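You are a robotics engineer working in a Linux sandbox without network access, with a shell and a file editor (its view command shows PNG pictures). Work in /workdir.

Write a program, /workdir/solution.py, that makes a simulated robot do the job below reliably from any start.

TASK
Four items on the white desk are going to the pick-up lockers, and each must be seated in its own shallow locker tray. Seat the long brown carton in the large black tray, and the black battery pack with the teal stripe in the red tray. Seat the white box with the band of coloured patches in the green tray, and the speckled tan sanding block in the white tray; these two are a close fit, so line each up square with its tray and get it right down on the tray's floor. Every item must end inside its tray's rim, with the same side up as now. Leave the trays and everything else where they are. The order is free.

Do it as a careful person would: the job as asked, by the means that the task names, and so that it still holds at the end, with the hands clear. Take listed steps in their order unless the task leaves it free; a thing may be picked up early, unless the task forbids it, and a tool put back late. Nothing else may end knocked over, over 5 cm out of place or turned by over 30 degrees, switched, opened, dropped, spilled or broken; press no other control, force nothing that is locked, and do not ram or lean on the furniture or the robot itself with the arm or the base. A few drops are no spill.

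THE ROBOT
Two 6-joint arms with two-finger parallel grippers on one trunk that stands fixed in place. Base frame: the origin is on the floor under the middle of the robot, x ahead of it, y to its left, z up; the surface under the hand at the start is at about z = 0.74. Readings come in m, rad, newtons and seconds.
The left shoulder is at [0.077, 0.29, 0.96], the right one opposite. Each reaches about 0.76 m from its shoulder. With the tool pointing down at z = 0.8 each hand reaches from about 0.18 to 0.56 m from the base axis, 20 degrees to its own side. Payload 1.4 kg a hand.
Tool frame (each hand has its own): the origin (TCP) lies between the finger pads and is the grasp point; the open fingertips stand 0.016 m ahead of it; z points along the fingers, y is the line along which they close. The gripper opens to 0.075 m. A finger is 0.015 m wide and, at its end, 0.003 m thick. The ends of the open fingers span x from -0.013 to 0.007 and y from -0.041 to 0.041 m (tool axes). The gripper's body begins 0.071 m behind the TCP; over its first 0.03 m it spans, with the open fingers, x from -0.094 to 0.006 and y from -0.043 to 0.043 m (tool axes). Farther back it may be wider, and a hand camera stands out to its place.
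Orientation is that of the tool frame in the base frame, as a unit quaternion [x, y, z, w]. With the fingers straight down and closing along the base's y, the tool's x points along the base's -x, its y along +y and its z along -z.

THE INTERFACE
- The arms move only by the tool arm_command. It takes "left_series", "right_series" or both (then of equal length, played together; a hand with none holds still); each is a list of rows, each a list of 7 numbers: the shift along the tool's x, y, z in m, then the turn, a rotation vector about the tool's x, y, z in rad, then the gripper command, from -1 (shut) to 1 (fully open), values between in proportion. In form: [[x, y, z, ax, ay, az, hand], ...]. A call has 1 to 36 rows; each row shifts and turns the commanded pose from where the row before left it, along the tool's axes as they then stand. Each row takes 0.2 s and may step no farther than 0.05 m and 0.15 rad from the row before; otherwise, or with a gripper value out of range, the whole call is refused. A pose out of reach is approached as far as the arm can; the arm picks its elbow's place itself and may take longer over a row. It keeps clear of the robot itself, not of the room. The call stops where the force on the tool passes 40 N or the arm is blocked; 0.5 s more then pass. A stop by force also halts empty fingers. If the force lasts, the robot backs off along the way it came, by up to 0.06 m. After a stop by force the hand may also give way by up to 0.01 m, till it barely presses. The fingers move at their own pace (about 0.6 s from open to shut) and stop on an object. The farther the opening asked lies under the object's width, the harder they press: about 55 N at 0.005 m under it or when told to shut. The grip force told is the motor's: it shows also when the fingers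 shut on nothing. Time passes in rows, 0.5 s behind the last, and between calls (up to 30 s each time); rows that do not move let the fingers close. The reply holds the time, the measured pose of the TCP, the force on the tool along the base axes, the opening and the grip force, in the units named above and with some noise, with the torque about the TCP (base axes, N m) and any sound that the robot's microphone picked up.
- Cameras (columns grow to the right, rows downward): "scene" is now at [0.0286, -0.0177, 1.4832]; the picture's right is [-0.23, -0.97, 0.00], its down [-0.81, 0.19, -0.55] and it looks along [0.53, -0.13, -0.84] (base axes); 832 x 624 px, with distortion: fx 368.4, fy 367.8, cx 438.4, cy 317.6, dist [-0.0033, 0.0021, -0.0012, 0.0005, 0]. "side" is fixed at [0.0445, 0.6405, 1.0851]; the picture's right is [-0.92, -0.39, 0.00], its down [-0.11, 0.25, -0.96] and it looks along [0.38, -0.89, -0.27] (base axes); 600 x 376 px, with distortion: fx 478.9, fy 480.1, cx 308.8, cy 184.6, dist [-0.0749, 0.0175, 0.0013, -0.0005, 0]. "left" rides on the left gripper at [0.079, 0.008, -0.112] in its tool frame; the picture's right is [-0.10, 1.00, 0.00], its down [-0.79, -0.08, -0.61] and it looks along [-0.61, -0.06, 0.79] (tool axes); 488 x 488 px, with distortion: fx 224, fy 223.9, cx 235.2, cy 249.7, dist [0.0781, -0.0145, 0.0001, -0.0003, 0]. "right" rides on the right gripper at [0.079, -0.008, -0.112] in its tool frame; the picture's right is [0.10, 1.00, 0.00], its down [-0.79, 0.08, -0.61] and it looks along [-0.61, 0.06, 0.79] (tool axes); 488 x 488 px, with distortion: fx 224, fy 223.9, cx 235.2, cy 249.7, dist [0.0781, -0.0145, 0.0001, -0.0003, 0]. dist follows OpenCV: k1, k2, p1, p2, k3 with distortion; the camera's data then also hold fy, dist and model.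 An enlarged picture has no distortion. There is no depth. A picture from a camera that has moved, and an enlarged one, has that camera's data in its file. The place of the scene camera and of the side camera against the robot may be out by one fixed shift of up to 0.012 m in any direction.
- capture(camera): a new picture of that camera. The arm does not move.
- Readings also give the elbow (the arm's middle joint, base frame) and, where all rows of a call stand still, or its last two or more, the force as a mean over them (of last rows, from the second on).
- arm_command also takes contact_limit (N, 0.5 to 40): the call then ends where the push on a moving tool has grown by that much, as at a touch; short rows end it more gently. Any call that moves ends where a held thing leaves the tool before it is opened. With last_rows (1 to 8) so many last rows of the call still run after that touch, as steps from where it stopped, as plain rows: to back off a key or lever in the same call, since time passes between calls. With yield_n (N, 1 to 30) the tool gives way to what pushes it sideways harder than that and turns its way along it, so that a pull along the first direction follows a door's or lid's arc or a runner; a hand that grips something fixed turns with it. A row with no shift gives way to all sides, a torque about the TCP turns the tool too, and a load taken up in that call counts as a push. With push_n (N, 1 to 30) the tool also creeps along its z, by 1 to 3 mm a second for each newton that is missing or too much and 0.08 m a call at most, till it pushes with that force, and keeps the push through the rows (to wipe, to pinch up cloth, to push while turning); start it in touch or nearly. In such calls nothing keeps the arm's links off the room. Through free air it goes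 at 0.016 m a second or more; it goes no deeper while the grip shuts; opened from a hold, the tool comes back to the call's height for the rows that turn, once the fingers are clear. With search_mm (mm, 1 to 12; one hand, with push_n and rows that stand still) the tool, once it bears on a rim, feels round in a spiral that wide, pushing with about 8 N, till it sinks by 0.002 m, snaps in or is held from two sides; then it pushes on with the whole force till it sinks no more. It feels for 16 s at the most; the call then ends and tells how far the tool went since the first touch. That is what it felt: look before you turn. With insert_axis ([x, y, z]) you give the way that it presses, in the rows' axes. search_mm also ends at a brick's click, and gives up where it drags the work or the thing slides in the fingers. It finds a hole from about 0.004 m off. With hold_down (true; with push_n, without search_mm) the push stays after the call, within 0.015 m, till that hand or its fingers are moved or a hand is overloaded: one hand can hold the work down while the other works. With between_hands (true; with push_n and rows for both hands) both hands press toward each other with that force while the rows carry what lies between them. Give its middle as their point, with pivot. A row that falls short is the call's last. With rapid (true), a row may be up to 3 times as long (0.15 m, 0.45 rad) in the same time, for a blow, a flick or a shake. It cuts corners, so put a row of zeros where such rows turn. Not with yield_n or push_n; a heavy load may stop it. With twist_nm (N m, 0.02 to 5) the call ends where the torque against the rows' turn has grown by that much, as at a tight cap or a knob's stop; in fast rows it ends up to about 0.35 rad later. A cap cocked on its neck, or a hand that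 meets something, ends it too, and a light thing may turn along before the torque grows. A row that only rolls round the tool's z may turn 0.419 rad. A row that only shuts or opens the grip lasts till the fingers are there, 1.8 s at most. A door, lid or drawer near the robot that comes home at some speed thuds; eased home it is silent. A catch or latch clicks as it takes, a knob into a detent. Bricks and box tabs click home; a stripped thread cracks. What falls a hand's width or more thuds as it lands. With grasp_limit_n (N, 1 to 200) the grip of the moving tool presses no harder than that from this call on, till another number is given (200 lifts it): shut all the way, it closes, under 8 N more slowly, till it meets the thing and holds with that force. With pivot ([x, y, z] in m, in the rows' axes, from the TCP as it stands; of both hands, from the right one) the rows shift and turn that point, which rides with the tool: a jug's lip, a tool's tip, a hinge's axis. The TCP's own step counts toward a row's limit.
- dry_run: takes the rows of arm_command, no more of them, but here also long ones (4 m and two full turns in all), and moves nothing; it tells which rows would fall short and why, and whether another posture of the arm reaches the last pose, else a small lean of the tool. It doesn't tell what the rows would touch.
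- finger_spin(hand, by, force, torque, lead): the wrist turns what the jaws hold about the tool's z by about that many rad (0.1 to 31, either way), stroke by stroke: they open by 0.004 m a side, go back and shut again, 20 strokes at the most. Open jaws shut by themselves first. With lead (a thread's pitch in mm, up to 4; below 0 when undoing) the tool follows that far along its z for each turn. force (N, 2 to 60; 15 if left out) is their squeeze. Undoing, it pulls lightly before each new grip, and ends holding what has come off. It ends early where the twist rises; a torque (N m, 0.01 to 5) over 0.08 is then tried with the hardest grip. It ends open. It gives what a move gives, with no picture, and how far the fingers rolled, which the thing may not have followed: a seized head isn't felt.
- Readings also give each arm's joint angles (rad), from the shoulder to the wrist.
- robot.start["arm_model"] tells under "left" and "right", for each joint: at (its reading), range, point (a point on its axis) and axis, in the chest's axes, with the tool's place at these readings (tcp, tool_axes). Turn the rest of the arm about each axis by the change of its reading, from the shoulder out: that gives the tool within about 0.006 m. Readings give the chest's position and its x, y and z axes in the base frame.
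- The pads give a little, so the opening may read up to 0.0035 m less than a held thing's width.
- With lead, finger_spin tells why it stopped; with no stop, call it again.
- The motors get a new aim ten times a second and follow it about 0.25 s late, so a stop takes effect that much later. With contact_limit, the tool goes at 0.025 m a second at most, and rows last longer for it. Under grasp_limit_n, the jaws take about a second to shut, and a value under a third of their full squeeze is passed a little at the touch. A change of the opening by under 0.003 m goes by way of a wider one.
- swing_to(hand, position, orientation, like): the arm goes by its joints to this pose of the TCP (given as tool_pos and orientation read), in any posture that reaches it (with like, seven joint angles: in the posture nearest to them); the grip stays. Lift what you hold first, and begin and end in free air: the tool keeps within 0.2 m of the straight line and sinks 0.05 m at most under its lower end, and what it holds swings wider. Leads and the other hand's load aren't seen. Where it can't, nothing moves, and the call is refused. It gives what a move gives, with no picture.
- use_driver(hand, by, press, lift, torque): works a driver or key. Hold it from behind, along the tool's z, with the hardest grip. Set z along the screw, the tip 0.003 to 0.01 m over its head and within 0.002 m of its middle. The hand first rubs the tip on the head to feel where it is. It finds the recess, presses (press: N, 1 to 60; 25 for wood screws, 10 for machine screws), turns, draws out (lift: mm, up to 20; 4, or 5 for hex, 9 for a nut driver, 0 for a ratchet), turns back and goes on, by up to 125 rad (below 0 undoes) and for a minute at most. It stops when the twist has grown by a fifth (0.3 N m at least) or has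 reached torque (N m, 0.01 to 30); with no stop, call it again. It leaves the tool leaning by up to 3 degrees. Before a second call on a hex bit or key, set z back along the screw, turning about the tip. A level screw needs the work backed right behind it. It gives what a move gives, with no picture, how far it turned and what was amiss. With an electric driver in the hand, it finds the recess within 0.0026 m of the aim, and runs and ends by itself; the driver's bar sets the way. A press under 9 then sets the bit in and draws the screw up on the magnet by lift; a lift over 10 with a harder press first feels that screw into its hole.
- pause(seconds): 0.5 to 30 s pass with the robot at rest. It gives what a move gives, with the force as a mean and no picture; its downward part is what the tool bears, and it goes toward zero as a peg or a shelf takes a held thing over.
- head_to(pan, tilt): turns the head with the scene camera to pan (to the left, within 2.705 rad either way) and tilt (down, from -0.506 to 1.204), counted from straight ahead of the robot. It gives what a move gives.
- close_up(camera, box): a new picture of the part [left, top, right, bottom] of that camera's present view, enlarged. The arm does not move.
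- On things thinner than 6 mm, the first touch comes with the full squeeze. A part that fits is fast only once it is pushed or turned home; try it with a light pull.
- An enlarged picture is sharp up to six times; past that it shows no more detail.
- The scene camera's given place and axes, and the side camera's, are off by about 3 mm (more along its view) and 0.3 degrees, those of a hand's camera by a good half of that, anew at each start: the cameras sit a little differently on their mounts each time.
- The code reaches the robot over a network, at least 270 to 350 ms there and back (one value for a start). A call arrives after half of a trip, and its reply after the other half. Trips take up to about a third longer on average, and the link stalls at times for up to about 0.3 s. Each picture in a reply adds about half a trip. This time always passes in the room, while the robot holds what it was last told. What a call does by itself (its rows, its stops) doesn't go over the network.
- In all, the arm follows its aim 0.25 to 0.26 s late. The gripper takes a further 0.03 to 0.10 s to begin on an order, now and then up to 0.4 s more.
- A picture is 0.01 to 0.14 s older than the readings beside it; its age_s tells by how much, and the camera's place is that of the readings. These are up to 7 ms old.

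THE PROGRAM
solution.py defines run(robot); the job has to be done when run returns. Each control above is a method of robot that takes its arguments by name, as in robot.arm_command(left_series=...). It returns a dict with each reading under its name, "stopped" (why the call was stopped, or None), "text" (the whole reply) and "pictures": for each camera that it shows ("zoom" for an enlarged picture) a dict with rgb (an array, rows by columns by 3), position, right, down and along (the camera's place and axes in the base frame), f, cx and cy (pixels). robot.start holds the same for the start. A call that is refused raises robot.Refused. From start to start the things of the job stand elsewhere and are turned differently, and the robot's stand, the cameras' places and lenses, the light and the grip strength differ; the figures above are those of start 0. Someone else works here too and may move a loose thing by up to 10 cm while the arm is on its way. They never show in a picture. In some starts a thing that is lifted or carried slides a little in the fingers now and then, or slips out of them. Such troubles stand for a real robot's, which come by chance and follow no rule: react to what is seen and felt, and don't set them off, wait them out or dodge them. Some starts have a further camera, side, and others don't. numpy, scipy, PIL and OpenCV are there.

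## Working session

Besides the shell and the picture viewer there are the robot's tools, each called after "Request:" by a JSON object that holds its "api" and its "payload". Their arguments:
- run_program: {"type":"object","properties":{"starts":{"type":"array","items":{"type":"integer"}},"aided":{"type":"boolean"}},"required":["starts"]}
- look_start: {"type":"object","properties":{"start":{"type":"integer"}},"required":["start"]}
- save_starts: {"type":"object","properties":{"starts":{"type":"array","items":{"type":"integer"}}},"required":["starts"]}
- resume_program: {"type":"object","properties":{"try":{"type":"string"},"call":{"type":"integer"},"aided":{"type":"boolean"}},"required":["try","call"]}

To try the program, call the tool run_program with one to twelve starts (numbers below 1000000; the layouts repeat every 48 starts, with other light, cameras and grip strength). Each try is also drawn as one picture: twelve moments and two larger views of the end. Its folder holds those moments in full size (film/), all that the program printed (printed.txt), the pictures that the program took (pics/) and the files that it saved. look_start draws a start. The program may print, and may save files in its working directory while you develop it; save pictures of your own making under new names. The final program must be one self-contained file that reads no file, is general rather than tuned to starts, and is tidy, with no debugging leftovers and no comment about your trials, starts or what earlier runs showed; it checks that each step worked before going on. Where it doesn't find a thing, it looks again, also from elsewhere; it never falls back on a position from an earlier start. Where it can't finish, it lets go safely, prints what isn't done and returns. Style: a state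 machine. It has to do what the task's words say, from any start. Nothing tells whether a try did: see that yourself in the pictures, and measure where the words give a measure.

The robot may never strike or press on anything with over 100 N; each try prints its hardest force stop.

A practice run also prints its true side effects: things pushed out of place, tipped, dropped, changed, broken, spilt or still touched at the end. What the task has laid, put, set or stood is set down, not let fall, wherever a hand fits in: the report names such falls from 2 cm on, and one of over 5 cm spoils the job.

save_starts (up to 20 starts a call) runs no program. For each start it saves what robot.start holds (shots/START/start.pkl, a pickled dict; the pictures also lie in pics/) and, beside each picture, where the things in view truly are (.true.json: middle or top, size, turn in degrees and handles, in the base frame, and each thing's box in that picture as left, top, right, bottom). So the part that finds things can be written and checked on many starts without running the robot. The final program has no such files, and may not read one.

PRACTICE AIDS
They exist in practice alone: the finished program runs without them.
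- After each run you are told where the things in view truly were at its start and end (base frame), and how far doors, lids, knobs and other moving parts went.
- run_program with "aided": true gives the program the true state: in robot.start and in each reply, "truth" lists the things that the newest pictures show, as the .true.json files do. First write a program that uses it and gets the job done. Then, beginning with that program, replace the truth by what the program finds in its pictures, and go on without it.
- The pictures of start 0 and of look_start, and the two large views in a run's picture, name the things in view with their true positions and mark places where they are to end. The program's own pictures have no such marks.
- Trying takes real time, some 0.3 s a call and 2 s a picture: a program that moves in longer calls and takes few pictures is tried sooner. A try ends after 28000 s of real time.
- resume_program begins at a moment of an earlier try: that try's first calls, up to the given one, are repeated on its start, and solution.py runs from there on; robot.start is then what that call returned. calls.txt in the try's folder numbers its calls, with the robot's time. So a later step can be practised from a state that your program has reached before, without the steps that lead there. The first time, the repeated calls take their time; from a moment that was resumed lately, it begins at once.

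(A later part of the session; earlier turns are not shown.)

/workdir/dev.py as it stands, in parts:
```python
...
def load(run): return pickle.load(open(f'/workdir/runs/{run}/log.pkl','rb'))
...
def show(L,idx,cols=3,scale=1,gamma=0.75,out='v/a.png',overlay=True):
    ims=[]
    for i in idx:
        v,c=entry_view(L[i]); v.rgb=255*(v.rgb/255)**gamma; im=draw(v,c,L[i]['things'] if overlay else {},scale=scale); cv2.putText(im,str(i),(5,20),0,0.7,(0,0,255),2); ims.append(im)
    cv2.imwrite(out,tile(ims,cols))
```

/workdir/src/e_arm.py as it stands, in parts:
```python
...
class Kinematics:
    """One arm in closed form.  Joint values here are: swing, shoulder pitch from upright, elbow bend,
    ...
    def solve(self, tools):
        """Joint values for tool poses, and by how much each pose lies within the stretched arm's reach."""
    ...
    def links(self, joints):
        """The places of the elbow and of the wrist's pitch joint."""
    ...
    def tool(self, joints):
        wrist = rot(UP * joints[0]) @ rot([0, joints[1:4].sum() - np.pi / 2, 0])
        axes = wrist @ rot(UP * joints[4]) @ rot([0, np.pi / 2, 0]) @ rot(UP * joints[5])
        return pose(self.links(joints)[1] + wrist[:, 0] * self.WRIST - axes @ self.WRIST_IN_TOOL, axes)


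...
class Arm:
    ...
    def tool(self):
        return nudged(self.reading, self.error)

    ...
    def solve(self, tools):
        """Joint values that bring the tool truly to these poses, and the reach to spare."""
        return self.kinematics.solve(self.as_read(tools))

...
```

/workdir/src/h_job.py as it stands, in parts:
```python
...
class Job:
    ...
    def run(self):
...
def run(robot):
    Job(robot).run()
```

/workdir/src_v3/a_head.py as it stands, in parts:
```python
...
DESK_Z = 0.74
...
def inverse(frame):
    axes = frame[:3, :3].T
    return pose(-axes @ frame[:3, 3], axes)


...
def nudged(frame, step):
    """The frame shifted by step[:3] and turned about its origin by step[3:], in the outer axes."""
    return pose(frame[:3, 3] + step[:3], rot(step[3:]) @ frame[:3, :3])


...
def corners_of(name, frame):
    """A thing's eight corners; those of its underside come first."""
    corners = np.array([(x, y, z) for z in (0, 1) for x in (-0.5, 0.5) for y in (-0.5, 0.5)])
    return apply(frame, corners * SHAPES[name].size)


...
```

```bash
cd /workdir && grep -v '^left\|^right' runs/012_start9/out.txt | cut -c1-210 | awk '/plan battery/{f=1} f{print; n++} n>75{exit}'
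```

```text
   plan battery right lean 55 along -30 z 40 skew 0 spare 10 cost 13.5 
[195 t=318] approach battery
        mv 35 [ 430.5  354.2 -213.5] miss [-3.7  5.7 -1.7]mm [-0.2  0.2  0.5]d sag [ 0.2  0.  -0.   0.   0.   0. ] F [3.7, 3.3, 2.1]
   look#34 q=0.66 err [-12.7   1.5   8.5]mm [ 2.4 -1.  -2.9]d bary:0.71/69
      lag [ 1.5 -0.7 -2.8] F [3.7, 3.3, 2.1] w 0.0751
        mv 2 [12.5 -8.6 -4.6] miss [0.7 0.3 1.7]mm [ 0.5 -0.1 -0. ]d sag [ 0.   0.   0.2 -0.6  0.1  0. ] F [-0.1, -0.2, 1.1]
   plan battery right lean 55 along -30 z 40 skew 7 spare 4 cost 20.2 
[201 t=338] descend battery
        mv 6 [  1.9   1.2 -32.9] miss [1.5 1.4 0.1]mm [ 0.3 -0.7  0. ]d sag [ 0.1  0.3 -0.2 -0.6 -0.2 -0.3] F [-0.8, -1.4, 1.9]
   look#35 q=0.63 err [-12.2  -0.7   8.3]mm [ 2.5 -1.5 -3.3]d reay:0.60/11 bary:0.68/69
      lag [-0.8  1.6 -4.8] F [-0.8, -1.4, 1.9] w 0.0751
        mv 1 [-4.1  0.1  0.1] miss [ 0.1 -0.3 -7.6]mm [-0.5  0.7  0. ]d sag [ 0.1  0.5 -1.   0.2 -0.2 -0.3] F [4.2, 2.5, -0.4]
        mv 2 [-0.1  0.3  7.6] miss [-3.1 -0.8 -5.4]mm [-0.1  0.2  0.2]d sag [ 0.1 -1.4  3.6 -2.2 -0.1 -0.3] F [-8.7, -5.6, -0.5]
        mv 2 [3.1 0.8 5.4] miss [1.9 2.  5.8]mm [ 0.4 -0.8  0.1]d sag [ 0.1 -1.2 -0.  -0.3 -0.1 -0.3] F [1.3, 0.1, -0.1]
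        mv 9 [ -0.9  -1.4 -49.6] miss [ 2.6  2.6 12.9]mm [ 0.4 -0.9 -0.1]d sag [ 0.1 -0.8 -0.   0.3 -0.1 -0.3] F [-0.7, -0.7, 0.7]
        mv 3 [ -2.6  -2.6 -12.9] miss [-1.4 -0.7 -4.6]mm [-0.2  0.2  0. ]d sag [ 0.1 -0.1  0.  -0.2 -0.1 -0.3] F [-2.6, -1.6, 1.1]
   look#36 q=0.58 err [-12.8  -0.2   8.1]mm [ 2.9 -1.6 -3.3]d bary:0.65/47
      lag [ 0.1 -0.9 -3.8] F [-2.6, -1.6, 1.1] w 0.0751
        mv 1 [ 1.  -0.4  4.8] miss [-0.3 -0.7 -4.5]mm [ 0.  -0.1  0.1]d sag [ 0.1  0.1 -0.5  0.  -0.1 -0.2] F [-1.2, -0.5, 0.8]
        mv 1 [0.3 0.7 4.5] miss [-1.5 -0.5 -2.8]mm [-0.2  0.4  0. ]d sag [ 0.1  0.3 -2.1  1.5 -0.1 -0.2] F [3.5, 1.6, -0.1]
        mv 1 [1.5 0.5 2.8] miss [-1.1 -1.4 -2.3]mm [-0.2  0.4  0. ]d sag [ 0.1  0.4 -2.6  1.5 -0.1 -0.2] F [-0.3, -1.3, -0.9]
[227 t=373] grasp battery
   width 0.0587 40.3
[229 t=376] lift battery
        mv 3 [ 0.  0. 22.] miss [ -7.3  -4.  -14.8]mm [-1.1  2.3  0.2]d sag [ 0.1  1.  -4.1  1.8 -0.1 -0.2] F [2.9, 1.0, -4.7]
        mv 2 [ 7.3  4.  14.8] miss [-4.4 -2.7 -5.2]mm [-0.7  1.5  0. ]d sag [ 0.1  0.3 -4.3  0.7 -0.1 -0.2] F [-0.1, -0.2, -3.8]
   look#37 q=0.46 err [-12.   -0.7   6.4]mm [ 2.9 -1.4 -3.2]d reay:0.63/14
      lag [17.7  9.7 42.7] F [-0.1, -0.2, -3.8] w 0.0569 hold [-33.9  -1.   37. ] d [ 0.7 -1.  -0.6]mm [-2.5 -2.5  0.4]d
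[234 t=382] carry battery
        mv 3 [-0.6 -0.4 24.8] miss [-1.6 -1.1 -1.3]mm [-0.2  0.3  0. ]d sag [ 0.1  0.1 -4.3 -1.1 -0.2 -0.2] F [3.7, 2.0, -3.9]
        mv 10 [   7.3 -162.     3.6] miss [11.7  2.8  4.6]mm [-0.1 -1.  -0.6]d sag [ 0.1  0.1 -5.5 -0.8 -0.2 -0.2] F [2.2, 0.1, -4.3]
[238 t=389] align battery
   look#38 q=0.10 err [-12.   -0.7   6.4]mm [ 2.9 -1.4 -3.2]d reay:0.10/103 MISSING {'red tray'}
      lag [16.8  3.1 43.7] F [2.2, 0.1, -4.3] w 0.0569 hold [-34.   -0.5  37.1] d [-0.1  0.4  0.1]mm [-0.2 -2.2  0.1]d | in tray [10.  -6.  42.4] yaw -0.8 h [45.2 44.7 32.  31.5] true-mine [14.3 48.3 -2. ]
[239 t=389] seek_tray battery
   search#39 gray:0.00 blay:0.00 caon:0.00 bary:0.65 sack:0.00 whay:0.00 whox:0.00 reay:0.49(MOVED 50)
[241 t=389] carry battery
        mv 4 [  2.4 -45.5  -4.5] miss [-0.6  0.3  1.8]mm [-0.4  0.5  0.5]d sag [-0.1 -2.3 -1.1 -2.   0.6 -0.5] F [7.4, 1.8, -4.7]
[243 t=395] align battery
   look#40 q=0.53 err [-12.1   2.6   7.7]mm [ 1.5 -1.  -4. ]d reay:0.56/78
      lag [18.1  1.1 41.6] F [7.4, 1.8, -4.7] w 0.0569 hold [-35.5  -0.8  36.9] d [-1.4 -0.3 -0.2]mm [ 0.3 -1.7  0.1]d | in tray [-0.1  2.6 39.9] yaw -0.8 h [44.5 43.1 28.7 27.3] true-mine [-1.7 -1.4 -0.4]
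        mv 3 [-0.4 -4.6 -9. ] miss [-3.4 10.2  4. ]mm [ 0.1 -0.2  0.8]d sag [-0.1 -2.4 -0.  -3.7  0.5  0. ] F [5.0, 3.1, -4.7]
        mv 2 [  3.4 -10.2  -4. ] miss [-3.6 10.   3.1]mm [ 0.2 -0.3  0.9]d sag [-1.1 -2.4 -0.1 -3.7  0.6  0. ] F [-3.5, 3.3, -2.5]
        mv 2 [  3.6 -10.   -3.1] miss [-3.3  9.3  2.8]mm [ 0.2 -0.3  0.9]d sag [-2.  -1.6 -1.1 -3.1  0.6  0. ] F [-5.9, 5.6, -2.2]
   look#41 q=0.56 err [-12.9   4.3   9.5]mm [ 1.9 -1.  -3.7]d reay:0.59/85
      lag [ 25.8 -29.1  25. ] F [-5.9, 5.6, -2.2] w 0.0569 hold [-35.9  -0.7  36.9] d [-0.4  0.1  0. ]mm [-0.1 -1.  -0. ]d | in tray [ 1.6 13.1 37. ] yaw 1.4 h [38.6 39.  26.9 27.3] true-mine [-1.5 -1.4  0.3]
        mv 3 [  3.9 -11.6  -4.6] miss [-0.5  9.9  7. ]mm [-0.2 -0.3  0.9]d sag [-2.9 -0.8 -2.1 -2.6  0.6 -0.1] F [-5.8, 6.9, 1.3]
        mv 3 [ 0.5 -9.9 -7. ] miss [3.  9.4 9.5]mm [ 0.2 -1.4  0.7]d sag [-3.8 -0.4 -1.4 -3.5  0.6 -0.1] F [-5.1, 7.6, 0.8]
        mv 3 [-3.  -9.4 -9.5] miss [1.7 8.  7.7]mm [ 0.1 -0.9  0.7]d sag [-4.6  0.1 -0.9 -3.5  0.6 -0.1] F [-8.0, 9.0, 2.7]
   look#42 q=0.60 err [-13.    6.5  10.6]mm [ 2.1 -1.4 -3.6]d reay:0.63/105
      lag [ 17.8 -57.5  -3.1] F [-8.0, 9.0, 2.7] w 0.0569 hold [-36.   -0.5  37. ] d [-0.2  0.2  0.1]mm [-0.1 -0.9  0.4]d | in tray [ 6.8  8.7 41.4] yaw 0.4 h [42.9 42.6 32.2 31.9] true-mine [-1.6 -1.   0.8]
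        mv 3 [ -1.8 -10.8  -8.7] miss [-0.5 10.9  5.8]mm [-0.  -0.6  1. ]d sag [-5.3  0.5 -0.3 -3.5  0.6 -0.1] F [-3.0, 10.4, 3.3]
        mv 3 [  0.5 -10.9  -5.8] miss [-0.4 11.5  5.8]mm [ 0.2 -0.9  1.4]d sag [-5.7  0.9 -0.1 -3.7  0.6 -0.1] F [-8.4, 11.5, 3.9]
        mv 3 [  0.4 -11.5  -5.8] miss [-0.3 10.3  5.4]mm [-0.  -1.   0.9]d sag [-5.7  1.4 -0.1 -3.7  0.5 -0.1] F [-5.4, 11.2, 4.8]
   look#43 q=0.60 err [-12.9   7.7  11.2]mm [ 2.1 -1.4 -3.5]d reay:0.63/105
      lag [ 14.1 -73.1 -19.1] F [-5.4, 11.2, 4.8] w 0.0569 hold [-35.9  -0.7  36.9] d [ 0.2 -0.2 -0.1]mm [ 0.  -0.7  0.2]d | in tray [ 5.3 11.  38.7] yaw 0.9 h [40.4 39.9 29.5 29. ] true-mine [-1.  -0.6  0.5]
        mv 3 [  0.4 -12.   -6. ] miss [-4.2 12.6  1.2]mm [0.1 0.1 1.2]d sag [-5.7  1.9 -0.1 -3.   0.5 -0. ] F [-6.3, 11.5, 5.4]
        mv 3 [  4.2 -12.6  -1.2] miss [-3.9 12.4  1.1]mm [-0. -0.  1.]d sag [-5.7  2.3 -0.1 -3.   0.5 -0. ] F [-11.5, 11.3, 6.7]
        mv 3 [  3.9 -12.4  -1.1] miss [-2.6 12.7  2. ]mm [ 0.1 -0.1  1.2]d sag [-5.7  2.7 -0.6 -3.   0.5 -0. ] F [-13.9, 10.3, 6.1]
[271 t=430] lower battery
        mv 8 [  2.6 -12.7 -26. ] miss [ 0.3 11.7  9.5]mm [ 0.2 -0.7  1.4]d sag [-5.7  2.9 -0.6 -3.   0.5 -0.1] F [-14.4, 10.3, 10.5]
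   look#44 q=0.55 err [-13.3   7.5  11.9]mm [ 2.2 -1.5 -3.5]d reay:0.59/72
      lag [  9.6 -74.9 -36. ] F [-14.4, 10.3, 10.5] w 0.0569 hold [-36.2  -0.8  36.8] d [-0.3 -0.1 -0.1]mm [ 0.1 -0.5  0.3]d | in tray [ 5.7 10.7 19.2] yaw 1.1 h [20.6 20.3 10.   9.7] true-mine [-1.2 -0.3  1.1]
        mv 5 [ -0.  -11.7 -12.4] miss [-0.8  9.2  1.3]mm [-0.3 -0.4  0.7]d sag [-5.7  3.6 -0.1 -3.6  0.1 -0.1] F [-9.4, 10.9, 10.1]
   look#45 q=0.50 err [-12.9   8.2  11.5]mm [ 2.  -1.8 -3.5]d reay:0.54/66
      lag [  7.  -73.6 -37.1] F [-9.4, 10.9, 10.1] w 0.0569 hold [-36.   -1.1  36.8] d [ 0.1 -0.3 -0. ]mm [-0.1 -0.2  0.3]d | in tray [4.4 9.  7.5] yaw 0.2 h [ 9.4  8.6 -1.7 -2.4] true-mine [-1.5 -1.4  1.7]
[277 t=438] release battery
        mv 8 [ 0.  0. 75.] miss [-10.2   5.1 -29.7]mm [-0.3  2.8  0.8]d sag [-0.5  0.   0.   0.   0.   0. ] F [3.9, 2.5, -6.1]
        mv 4 [10.2 -5.1 29.7] miss [-4.9  7.2 -8.4]mm [-0.3  1.   0.8]d sag [-1.1 -2.2 -1.1  0.5  0.  -0. ] F [9.1, 6.0, -6.9]
[284 t=449] inspect battery
   look#46 q=0.51 err [-13.7   1.3   8.7]mm [ 1.6 -1.5 -2.9]d bary:0.55/68 reay:0.51/40
      lag [ 15.8 -20.4  44.9] F [7.9, 4.9, -6.1] w 0.0747 | in tray [5.2 9.5 3.9] yaw 0.2 h [-0.1 -0.5  0.3 -0. ] true-mine [ 0.4 -1.3  0.1]
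[288 t=453] survey 
   STOPPED 289 stopped in row 2 (right hand): the arm was blocked (forearm on something outside); the commanded pose is now the measured one t: 454.5
[289 t=454] recover battery
[290 t=456] withdraw battery
```

```bash
cd /workdir && ls runs/012_start9/film; grep -n '^23[0-9]\|^ *23[0-9]' runs/012_start9/calls.txt | cut -c1-260; python -c "
from dev import *
L=load('012_start9'); show(L,[33,37,38,43,46,47],3,0.7)
for i in (33,34,35,36,37,38): print(i,[ (t['name'],t.get('centre',t.get('top'))) for t in L[i]['truth'] if 'reject' in t['name']])
print(L[37]['corner'])
"
```

```text
00_0s.png
01_31s.png
02_53s.png
03_70s.png
04_92s.png
05_128s.png
06_168s.png
07_209s.png
08_269s.png
09_317s.png
10_393s.png
11_474s.png
230:230 377.2 s arm_command
231:231 378.5 s pause
232:232 380.2 s arm_command
233:233 381.5 s pause
234:234 381.9 s close_up
235:235 383.7 s arm_command
236:236 385.0 s pause
237:237 387.9 s arm_command
238:238 389.2 s pause
239:239 389.5 s close_up
33 [('reject tray', [0.672, -0.096, 0.744])]
34 [('reject tray', [0.672, -0.096, 0.744]), ('reject tray', [0.672, -0.096, 0.748])]
35 [('reject tray', [0.672, -0.096, 0.744]), ('reject tray', [0.672, -0.096, 0.748])]
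36 [('reject tray', [0.672, -0.096, 0.744]), ('reject tray', [0.672, -0.096, 0.748])]
37 [('reject tray', [0.672, -0.096, 0.744]), ('reject tray', [0.672, -0.096, 0.748])]
38 [('reject tray', [0.693, -0.144, 0.744]), ('reject tray', [0.693, -0.144, 0.748])]
[0.288 0.202]
```

View /workdir/v/a.png

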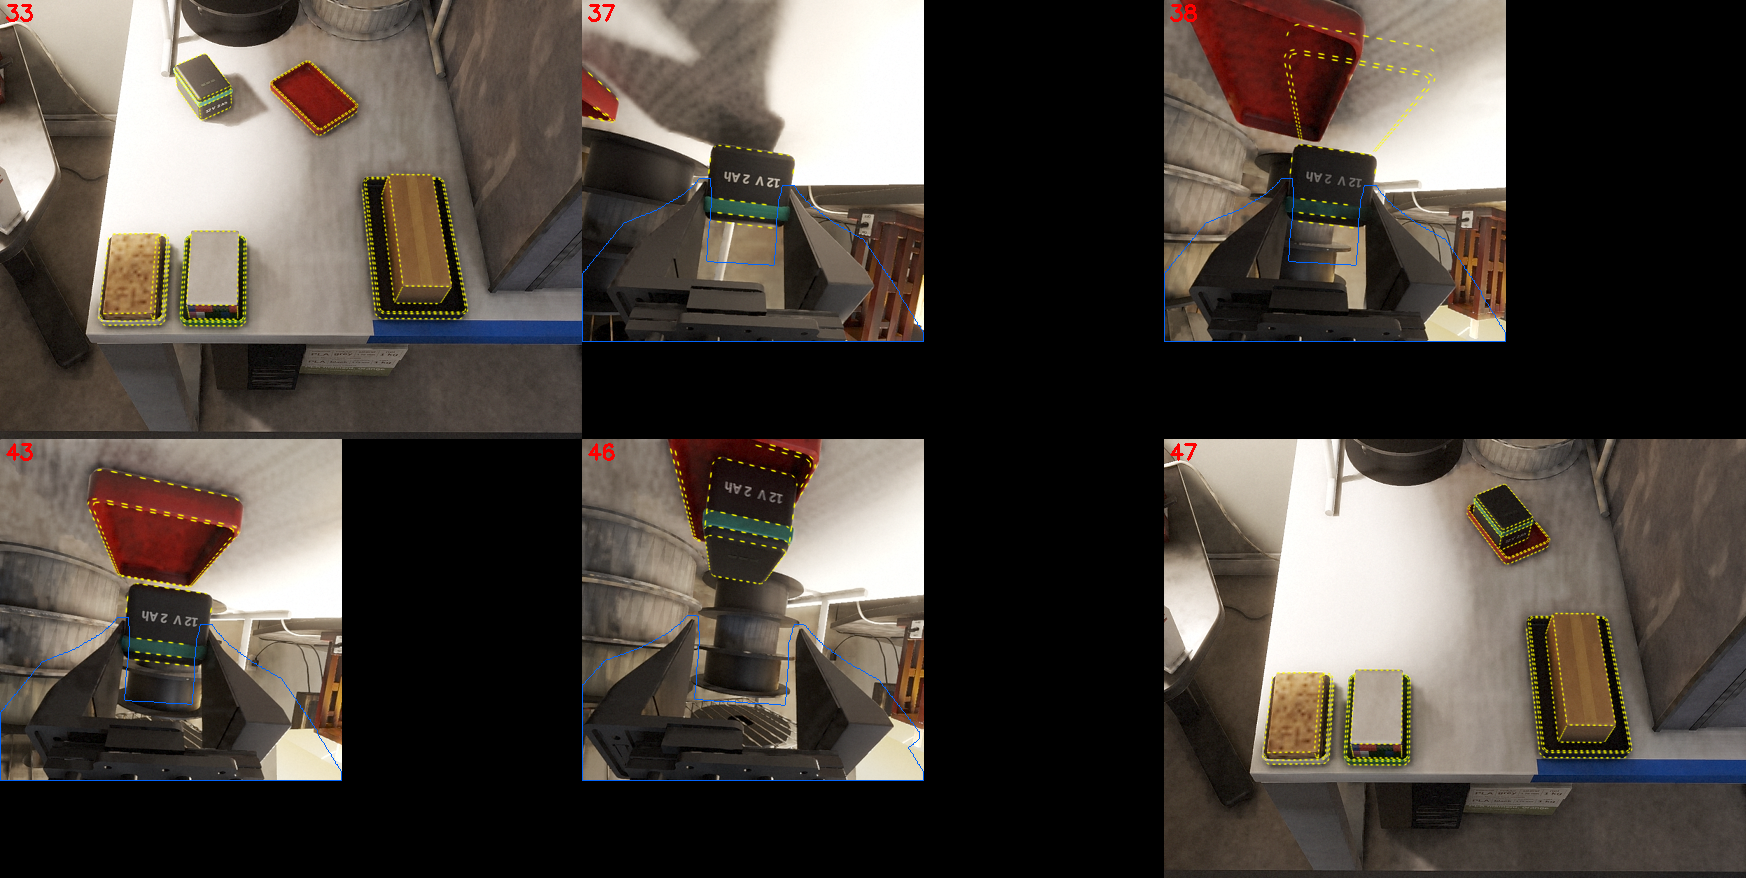

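View /workdir/runs/012_start9/film.png

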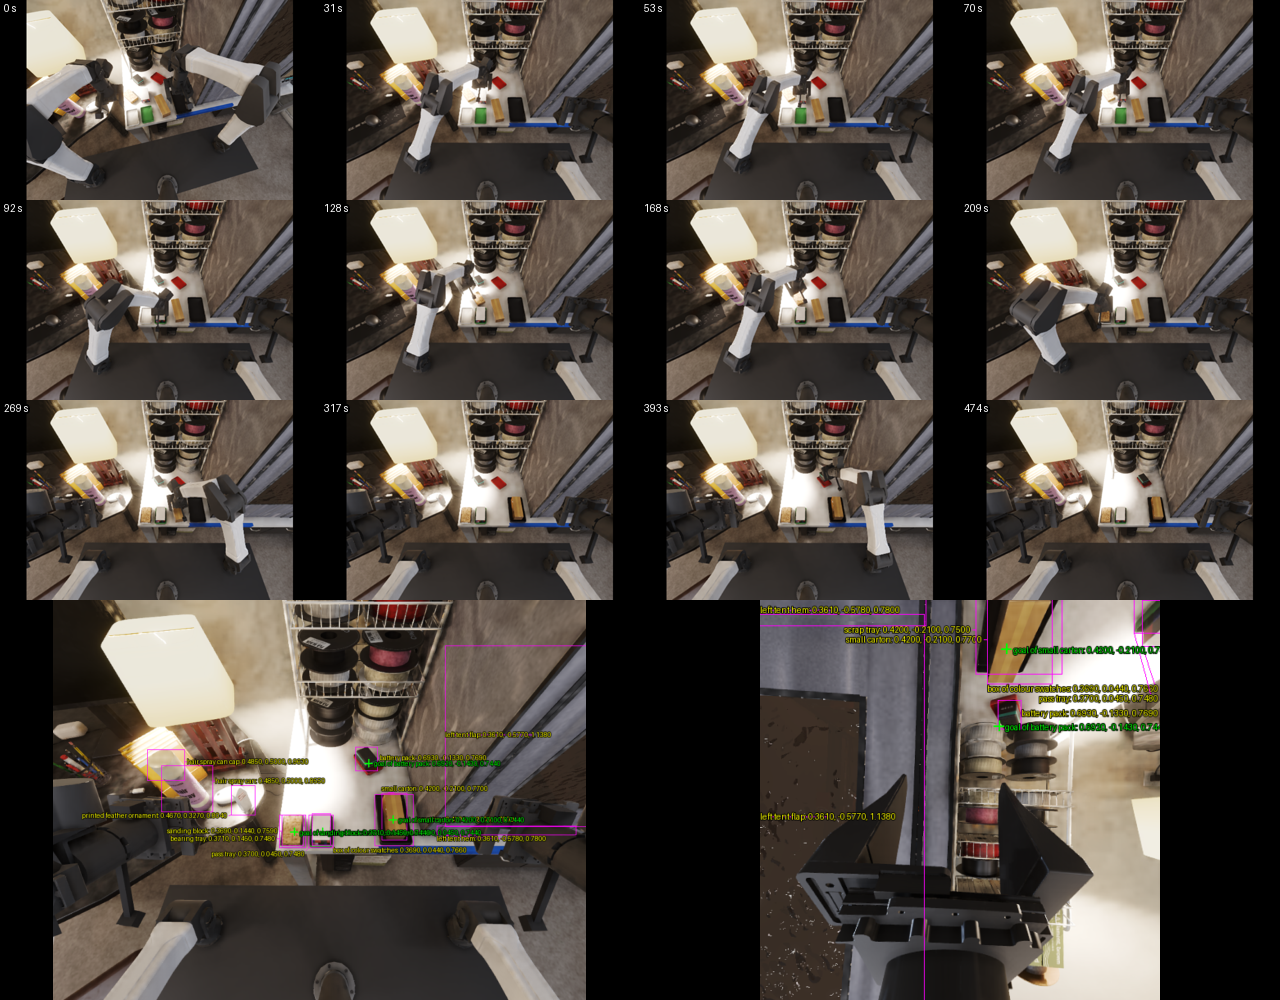

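```bash
cd /workdir && grep -v '^left\|^right' runs/012_start19/out.txt | cut -c1-210 | awk '/\] lift/{f=1} f{print; n++} n>11{exit}'; cat > d3.py <<'EOF'
from dev import *
np.set_printoptions(precision=1)
for run,t0,t1,li in(('012_start9',384,390,37),('012_start19',55,70,4)):
    M=pickle.load(open(f'runs/{run}/moves.pkl','rb')); L=load(run); e=L[li]
    K=Kinematics((0.077-0.0,-0.29,1.0))
    st=pickle.load(open(f"shots/{run.split('start')[1]}/start.pkl",'rb')); pts=np.array(st['arm_model']['right']['point'])+st['chest position']; K=Kinematics((*pts[0,:2],pts[1,2]))
    for m in M:
        if t0<m['t']<t1 and len(m['path'])>4:
            print(run,m['t'],'q0',np.degrees(m['q0']),'c0',np.degrees(m['c0']),'q1',np.degrees(m['q1']),'c1',np.degrees(m['c1']))
            for j in m['path']:
                it=nudged(K.tool(j),e['error'])@inverse(e['hold']); print('   ',np.degrees(j),it[:3,3]*1000,(corners_of(e['name'],it)[:4,2]-DESK_Z)*1000)
EOF
python d3.py
```

```text
[25 t=54] lift white box
        mv 3 [ 0.  0. 22.] miss [-4.  -2.7 -8.2]mm [-0.5  0.9  0. ]d sag [-0.1 -0.3  0.7 -0.4  0.1 -0.2] F [-0.8, -0.4, -3.6]
        mv 1 [4.  2.7 8.2] miss [-0.6 -0.5 -0.2]mm [-0.1  0.1  0.1]d sag [-0.1 -0.8 -0.2 -0.   0.1 -0.2] F [0.8, 1.0, -3.1]
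   look#4 q=0.56 err [-0.4 -1.1 -4.2]mm [-2.2  2.  -1.1]d gray:0.62/25 reay:0.58/39 caon:0.45/14 bary:0.76/14 sack:0.55/25
      lag [ 5.7  3.2 15. ] F [0.8, 1.0, -3.1] w 0.0587 hold [-1.  -0.  34.9] d [-2.3 -0.  -2.4]mm [-0.4  0.9  0.3]d
[32 t=62] carry white box
        mv 2 [ 0.   0.  13.5] miss [ 0.  -0.4 -1.7]mm [ 0.   0.1 -0. ]d sag [-0.1 -0.8 -0.2 -0.   0.1 -0.1] F [0.8, -0.1, -2.9]
        mv 8 [-130.3   26.4    1.5] miss [ 8.6  3.9 10.9]mm [ 1.  -2.  -0.2]d sag [-0.1 -0.9 -0.3  0.1  0.  -0.1] F [4.8, 3.1, -0.2]
[37 t=70] align white box
   look#5 q=0.49 err [ 1.  -5.  -3.3]mm [-2.7  1.  -0.5]d gray:0.08/51 reay:0.63/17 caon:0.54/38 bary:0.69/25 whay:0.65/92 MISSING {'green tray'}
      lag [-5.6 -0.4  0.5] F [4.8, 3.1, -0.2] w 0.0582 hold [-13.2   0.1  62.4] d [-12.2   0.1  27.4]mm [  0.2 -11.9   0.1]d | in tray [12.5  1.4 16. ] yaw 0.3 h [19.5 20.   4.   4.5] true-mine [39.5 -7.5  0.8]
[38 t=70] seek_tray white box
012_start9 389.2 q0 [31.6 78.7 28.3 23.1 -3.  -8.6] c0 [31.6 78.6 22.5 22.6 -3.3 -8.7] q1 [ 14.3  63.1  55.1  16.9  16.  -21.7] c1 [ 14.   60.2  54.4  14.6  16.8 -22.4]
    [30.1 74.1 37.6 18.  -1.2 -9.9] [670.2  45.2 778.2] [43.4 39.2 37.2 33. ]
    [ 28.5  70.4  44.9  14.4   0.5 -11.3] [670.2  29.2 778.2] [43.4 39.3 37.2 33.1]
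    [ 26.9  67.6  50.5  11.6   2.3 -12.7] [670.2  13.2 778.3] [43.5 39.3 37.3 33.1]
    [ 25.3  65.3  55.1   9.5   4.1 -14.2] [670.1  -2.7 778.3] [43.5 39.3 37.3 33.2]
    [ 23.6  63.3  58.9   7.8   5.9 -15.7] [670.1 -18.7 778.4] [43.5 39.4 37.4 33.2]
    [ 21.8  62.4  60.1   8.6   8.1 -16.8] [670.  -34.7 778.4] [43.7 40.3 36.5 33.1]
    [ 19.9  61.6  60.8   9.8  10.3 -17.9] [670.  -50.6 778.4] [43.8 41.3 35.6 33.1]
    [ 18.   61.2  61.   11.3  12.5 -19.2] [669.9 -66.6 778.5] [43.9 42.2 34.7 33. ]
    [ 16.   60.9  60.9  13.   14.7 -20.6] [669.9 -82.6 778.5] [44.  43.2 33.9 33. ]
    [ 14.1  60.8  60.2  15.1  16.7 -22. ] [669.8 -98.5 778.6] [44.1 44.1 33.  33. ]
```

```bash
cd /workdir && cat > d4.py <<'EOF'
from dev import *
np.set_printoptions(precision=0)
for run,idx in(('012_start9',(38,40,41,42,43,44,45,46)),('011_start19',(58,59,60))):
    L=load(run)
    st=pickle.load(open(f"shots/{run.split('start')[1]}/start.pkl",'rb')); pts=np.array(st['arm_model']['right']['point'])+st['chest position']; K=Kinematics((*pts[0,:2],pts[1,2]))
    for i in idx:
        e=L[i]; j=K.solve(e['reading'])[0]; el,wr=K.links(j); c=np.r_[e['corner'],DESK_Z]
        print(run,i,'joints',np.degrees(j),'elbow',(el-c)*1000,'wrist',(wr-c)*1000,'err',e['error'][:3]*1000, 'elbow abs',el*1000)
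EOF
python d4.py; grep -h "blocked" runs/01[12]_start*/out.txt | cut -c1-150; grep -A22 "STOPPED 289" runs/012_start9/out.txt | head -3; python - <<'EOF'
import json,glob
for s in (9,19):
    for f in sorted(glob.glob(f'/workdir/shots/{s}/pics/*.true.json')):
        for t in json.load(open(f))['things']:
            if 'tent' in t['name'] or 'rack' in t['name']: print(s,{k:v for k,v in t.items() if k not in('box',)})
        break
EOF
python -c "
import cv2
a=cv2.imread('/workdir/runs/012_start9/film/10_393s.png'); print(a.shape); cv2.imwrite('/workdir/v/a.png',cv2.resize(a[100:560,380:832],None,fx=2,fy=2))"
```

```text
012_start9 38 joints [ 14.  63.  55.  17.  16. -22.] elbow [  20. -439.  339.] wrist [ 256. -379.  276.] err [-12.  -1.   6.] elbow abs [ 308. -237. 1079.]
012_start9 40 joints [ 11.  59.  65.   9.  13. -18.] elbow [  14. -455.  356.] wrist [ 247. -411.  270.] err [-12.   3.   8.] elbow abs [ 302. -253. 1096.]
012_start9 41 joints [ 10.  58.  71.   1.  16. -17.] elbow [  11. -458.  361.] wrist [ 235. -416.  254.] err [-13.   4.  10.] elbow abs [ 299. -256. 1101.]
012_start9 42 joints [ 10.  58.  71.  -0.  16. -17.] elbow [  11. -459.  361.] wrist [ 236. -419.  254.] err [-13.   6.  11.] elbow abs [ 299. -257. 1101.]
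012_start9 43 joints [ 10.  57.  73.  -2.  16. -17.] elbow [  11. -460.  362.] wrist [ 233. -421.  249.] err [-13.   8.  11.] elbow abs [ 299. -258. 1102.]
012_start9 44 joints [ 10.  60.  74.  -6.  17. -17.] elbow [  17. -460.  352.] wrist [ 233. -423.  227.] err [-13.   7.  12.] elbow abs [ 305. -258. 1092.]
012_start9 45 joints [ 10.  61.  74.  -7.  17. -17.] elbow [  19. -460.  348.] wrist [ 232. -424.  216.] err [-13.   8.  11.] elbow abs [ 307. -258. 1088.]
012_start9 46 joints [ 11.  53.  72.   4.  16. -17.] elbow [  -2. -458.  379.] wrist [ 229. -412.  288.] err [-14.   1.   9.] elbow abs [ 286. -256. 1119.]
011_start19 58 joints [ 5. 43. 84. 50. -3. -3.] elbow [ -27. -439.  412.] wrist [ 203. -420.  312.] err [ 4.  7. 10.] elbow abs [ 261. -283. 1152.]
011_start19 59 joints [ 4. 43. 87. 46. -4. -2.] elbow [ -29. -442.  414.] wrist [ 196. -427.  301.] err [ 4. 15. 14.] elbow abs [ 259. -286. 1154.]
011_start19 60 joints [ 1. 42. 90. 43.  7. -7.] elbow [ -31. -454.  416.] wrist [ 190. -452.  296.] err [ 4. 15. 14.] elbow abs [ 257. -298. 1156.]
   STOPPED 320 stopped in row 2 (right hand): the arm was blocked (forearm on something outside); the commanded pose is now the measured one t: 573.9
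   STOPPED 201 stopped in row 8 (right hand): the arm was blocked (hand on something outside); the commanded pose is now the measured one t: 338.6
   STOPPED 289 stopped in row 2 (right hand): the arm was blocked (forearm on something outside); the commanded pose is now the measured one t: 454.5
   STOPPED 289 stopped in row 2 (right hand): the arm was blocked (forearm on something outside); the commanded pose is now the measured one t: 454.5
left_tool_pos: [0.219, 0.3004, 1.0643]
left_orientation: [0.0, 0.922, 0.001, 0.387]
(400, 640, 3)
```

View /workdir/v/a.png

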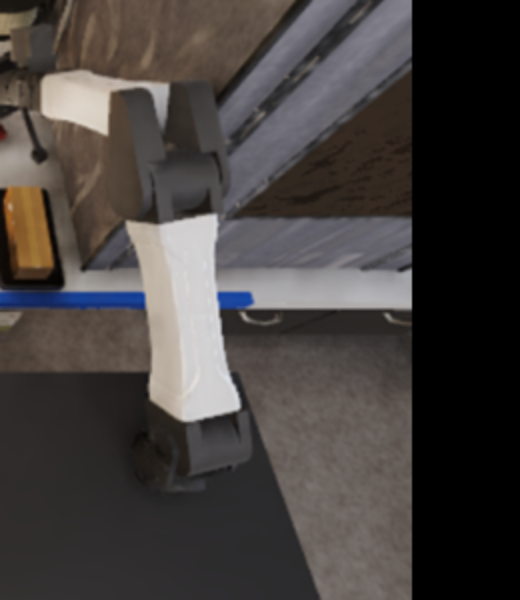

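```bash
cd /workdir && cat > d5.py <<'EOF'
from dev import *
np.set_printoptions(precision=1)
for f in sorted(glob.glob('runs/0*_start*/moves.pkl')):
    run=f.split('/')[1]; L=load(run); c=L[0]['corner']
    st=pickle.load(open(f"shots/{run.split('start')[1]}/start.pkl",'rb')); pts=np.array(st['arm_model']['right']['point'])+st['chest position']; K=Kinematics((*pts[0,:2],pts[1,2]))
    out=[]
    for m in pickle.load(open(f,'rb')):
        if m['side']!='right': continue
        el,wr=K.links(m['q1']); s=np.linspace(0,1,41); P=el+(wr-el)*s[:,None]
        if wr[0]<c[0]+.07: continue
        k=np.argmax(P[:,0]>c[0]+.07); d=P[k,1]-c[1]+.505
        if d<.07: out.append((d*1000,s[k],(wr[1]-c[1]+.505)*1000,np.degrees(m['c1'][0]-m['q1'][0]),m['F'][1]))
    if out:
        out=np.array(sorted(out)); print(run,c,len(out),'d,s,dwrist,swing lag,Fy',out[0],out[len(out)//2])
EOF
python d5.py
```

```text
009_start3 [0.3 0.2] 3 d,s,dwrist,swing lag,Fy [68.5  0.8 89.2  0.  -0.6] [68.6  0.8 87.8 -0.6  3. ]
011_start19 [0.3 0.2] 8 d,s,dwrist,swing lag,Fy [50.4  0.5 51.  -7.1 15.4] [54.4  0.5 56.5 -2.3  4.6]
012_start1 [0.3 0.2] 7 d,s,dwrist,swing lag,Fy [63.1  0.5 87.1 -0.2  0.1] [65.7  0.4 93.3 -0.4  0.1]
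012_start9 [0.3 0.2] 18 d,s,dwrist,swing lag,Fy [54.1  0.2 81.2 -6.9 10.9] [57.5  0.3 86.9 -4.8  7.6]
```

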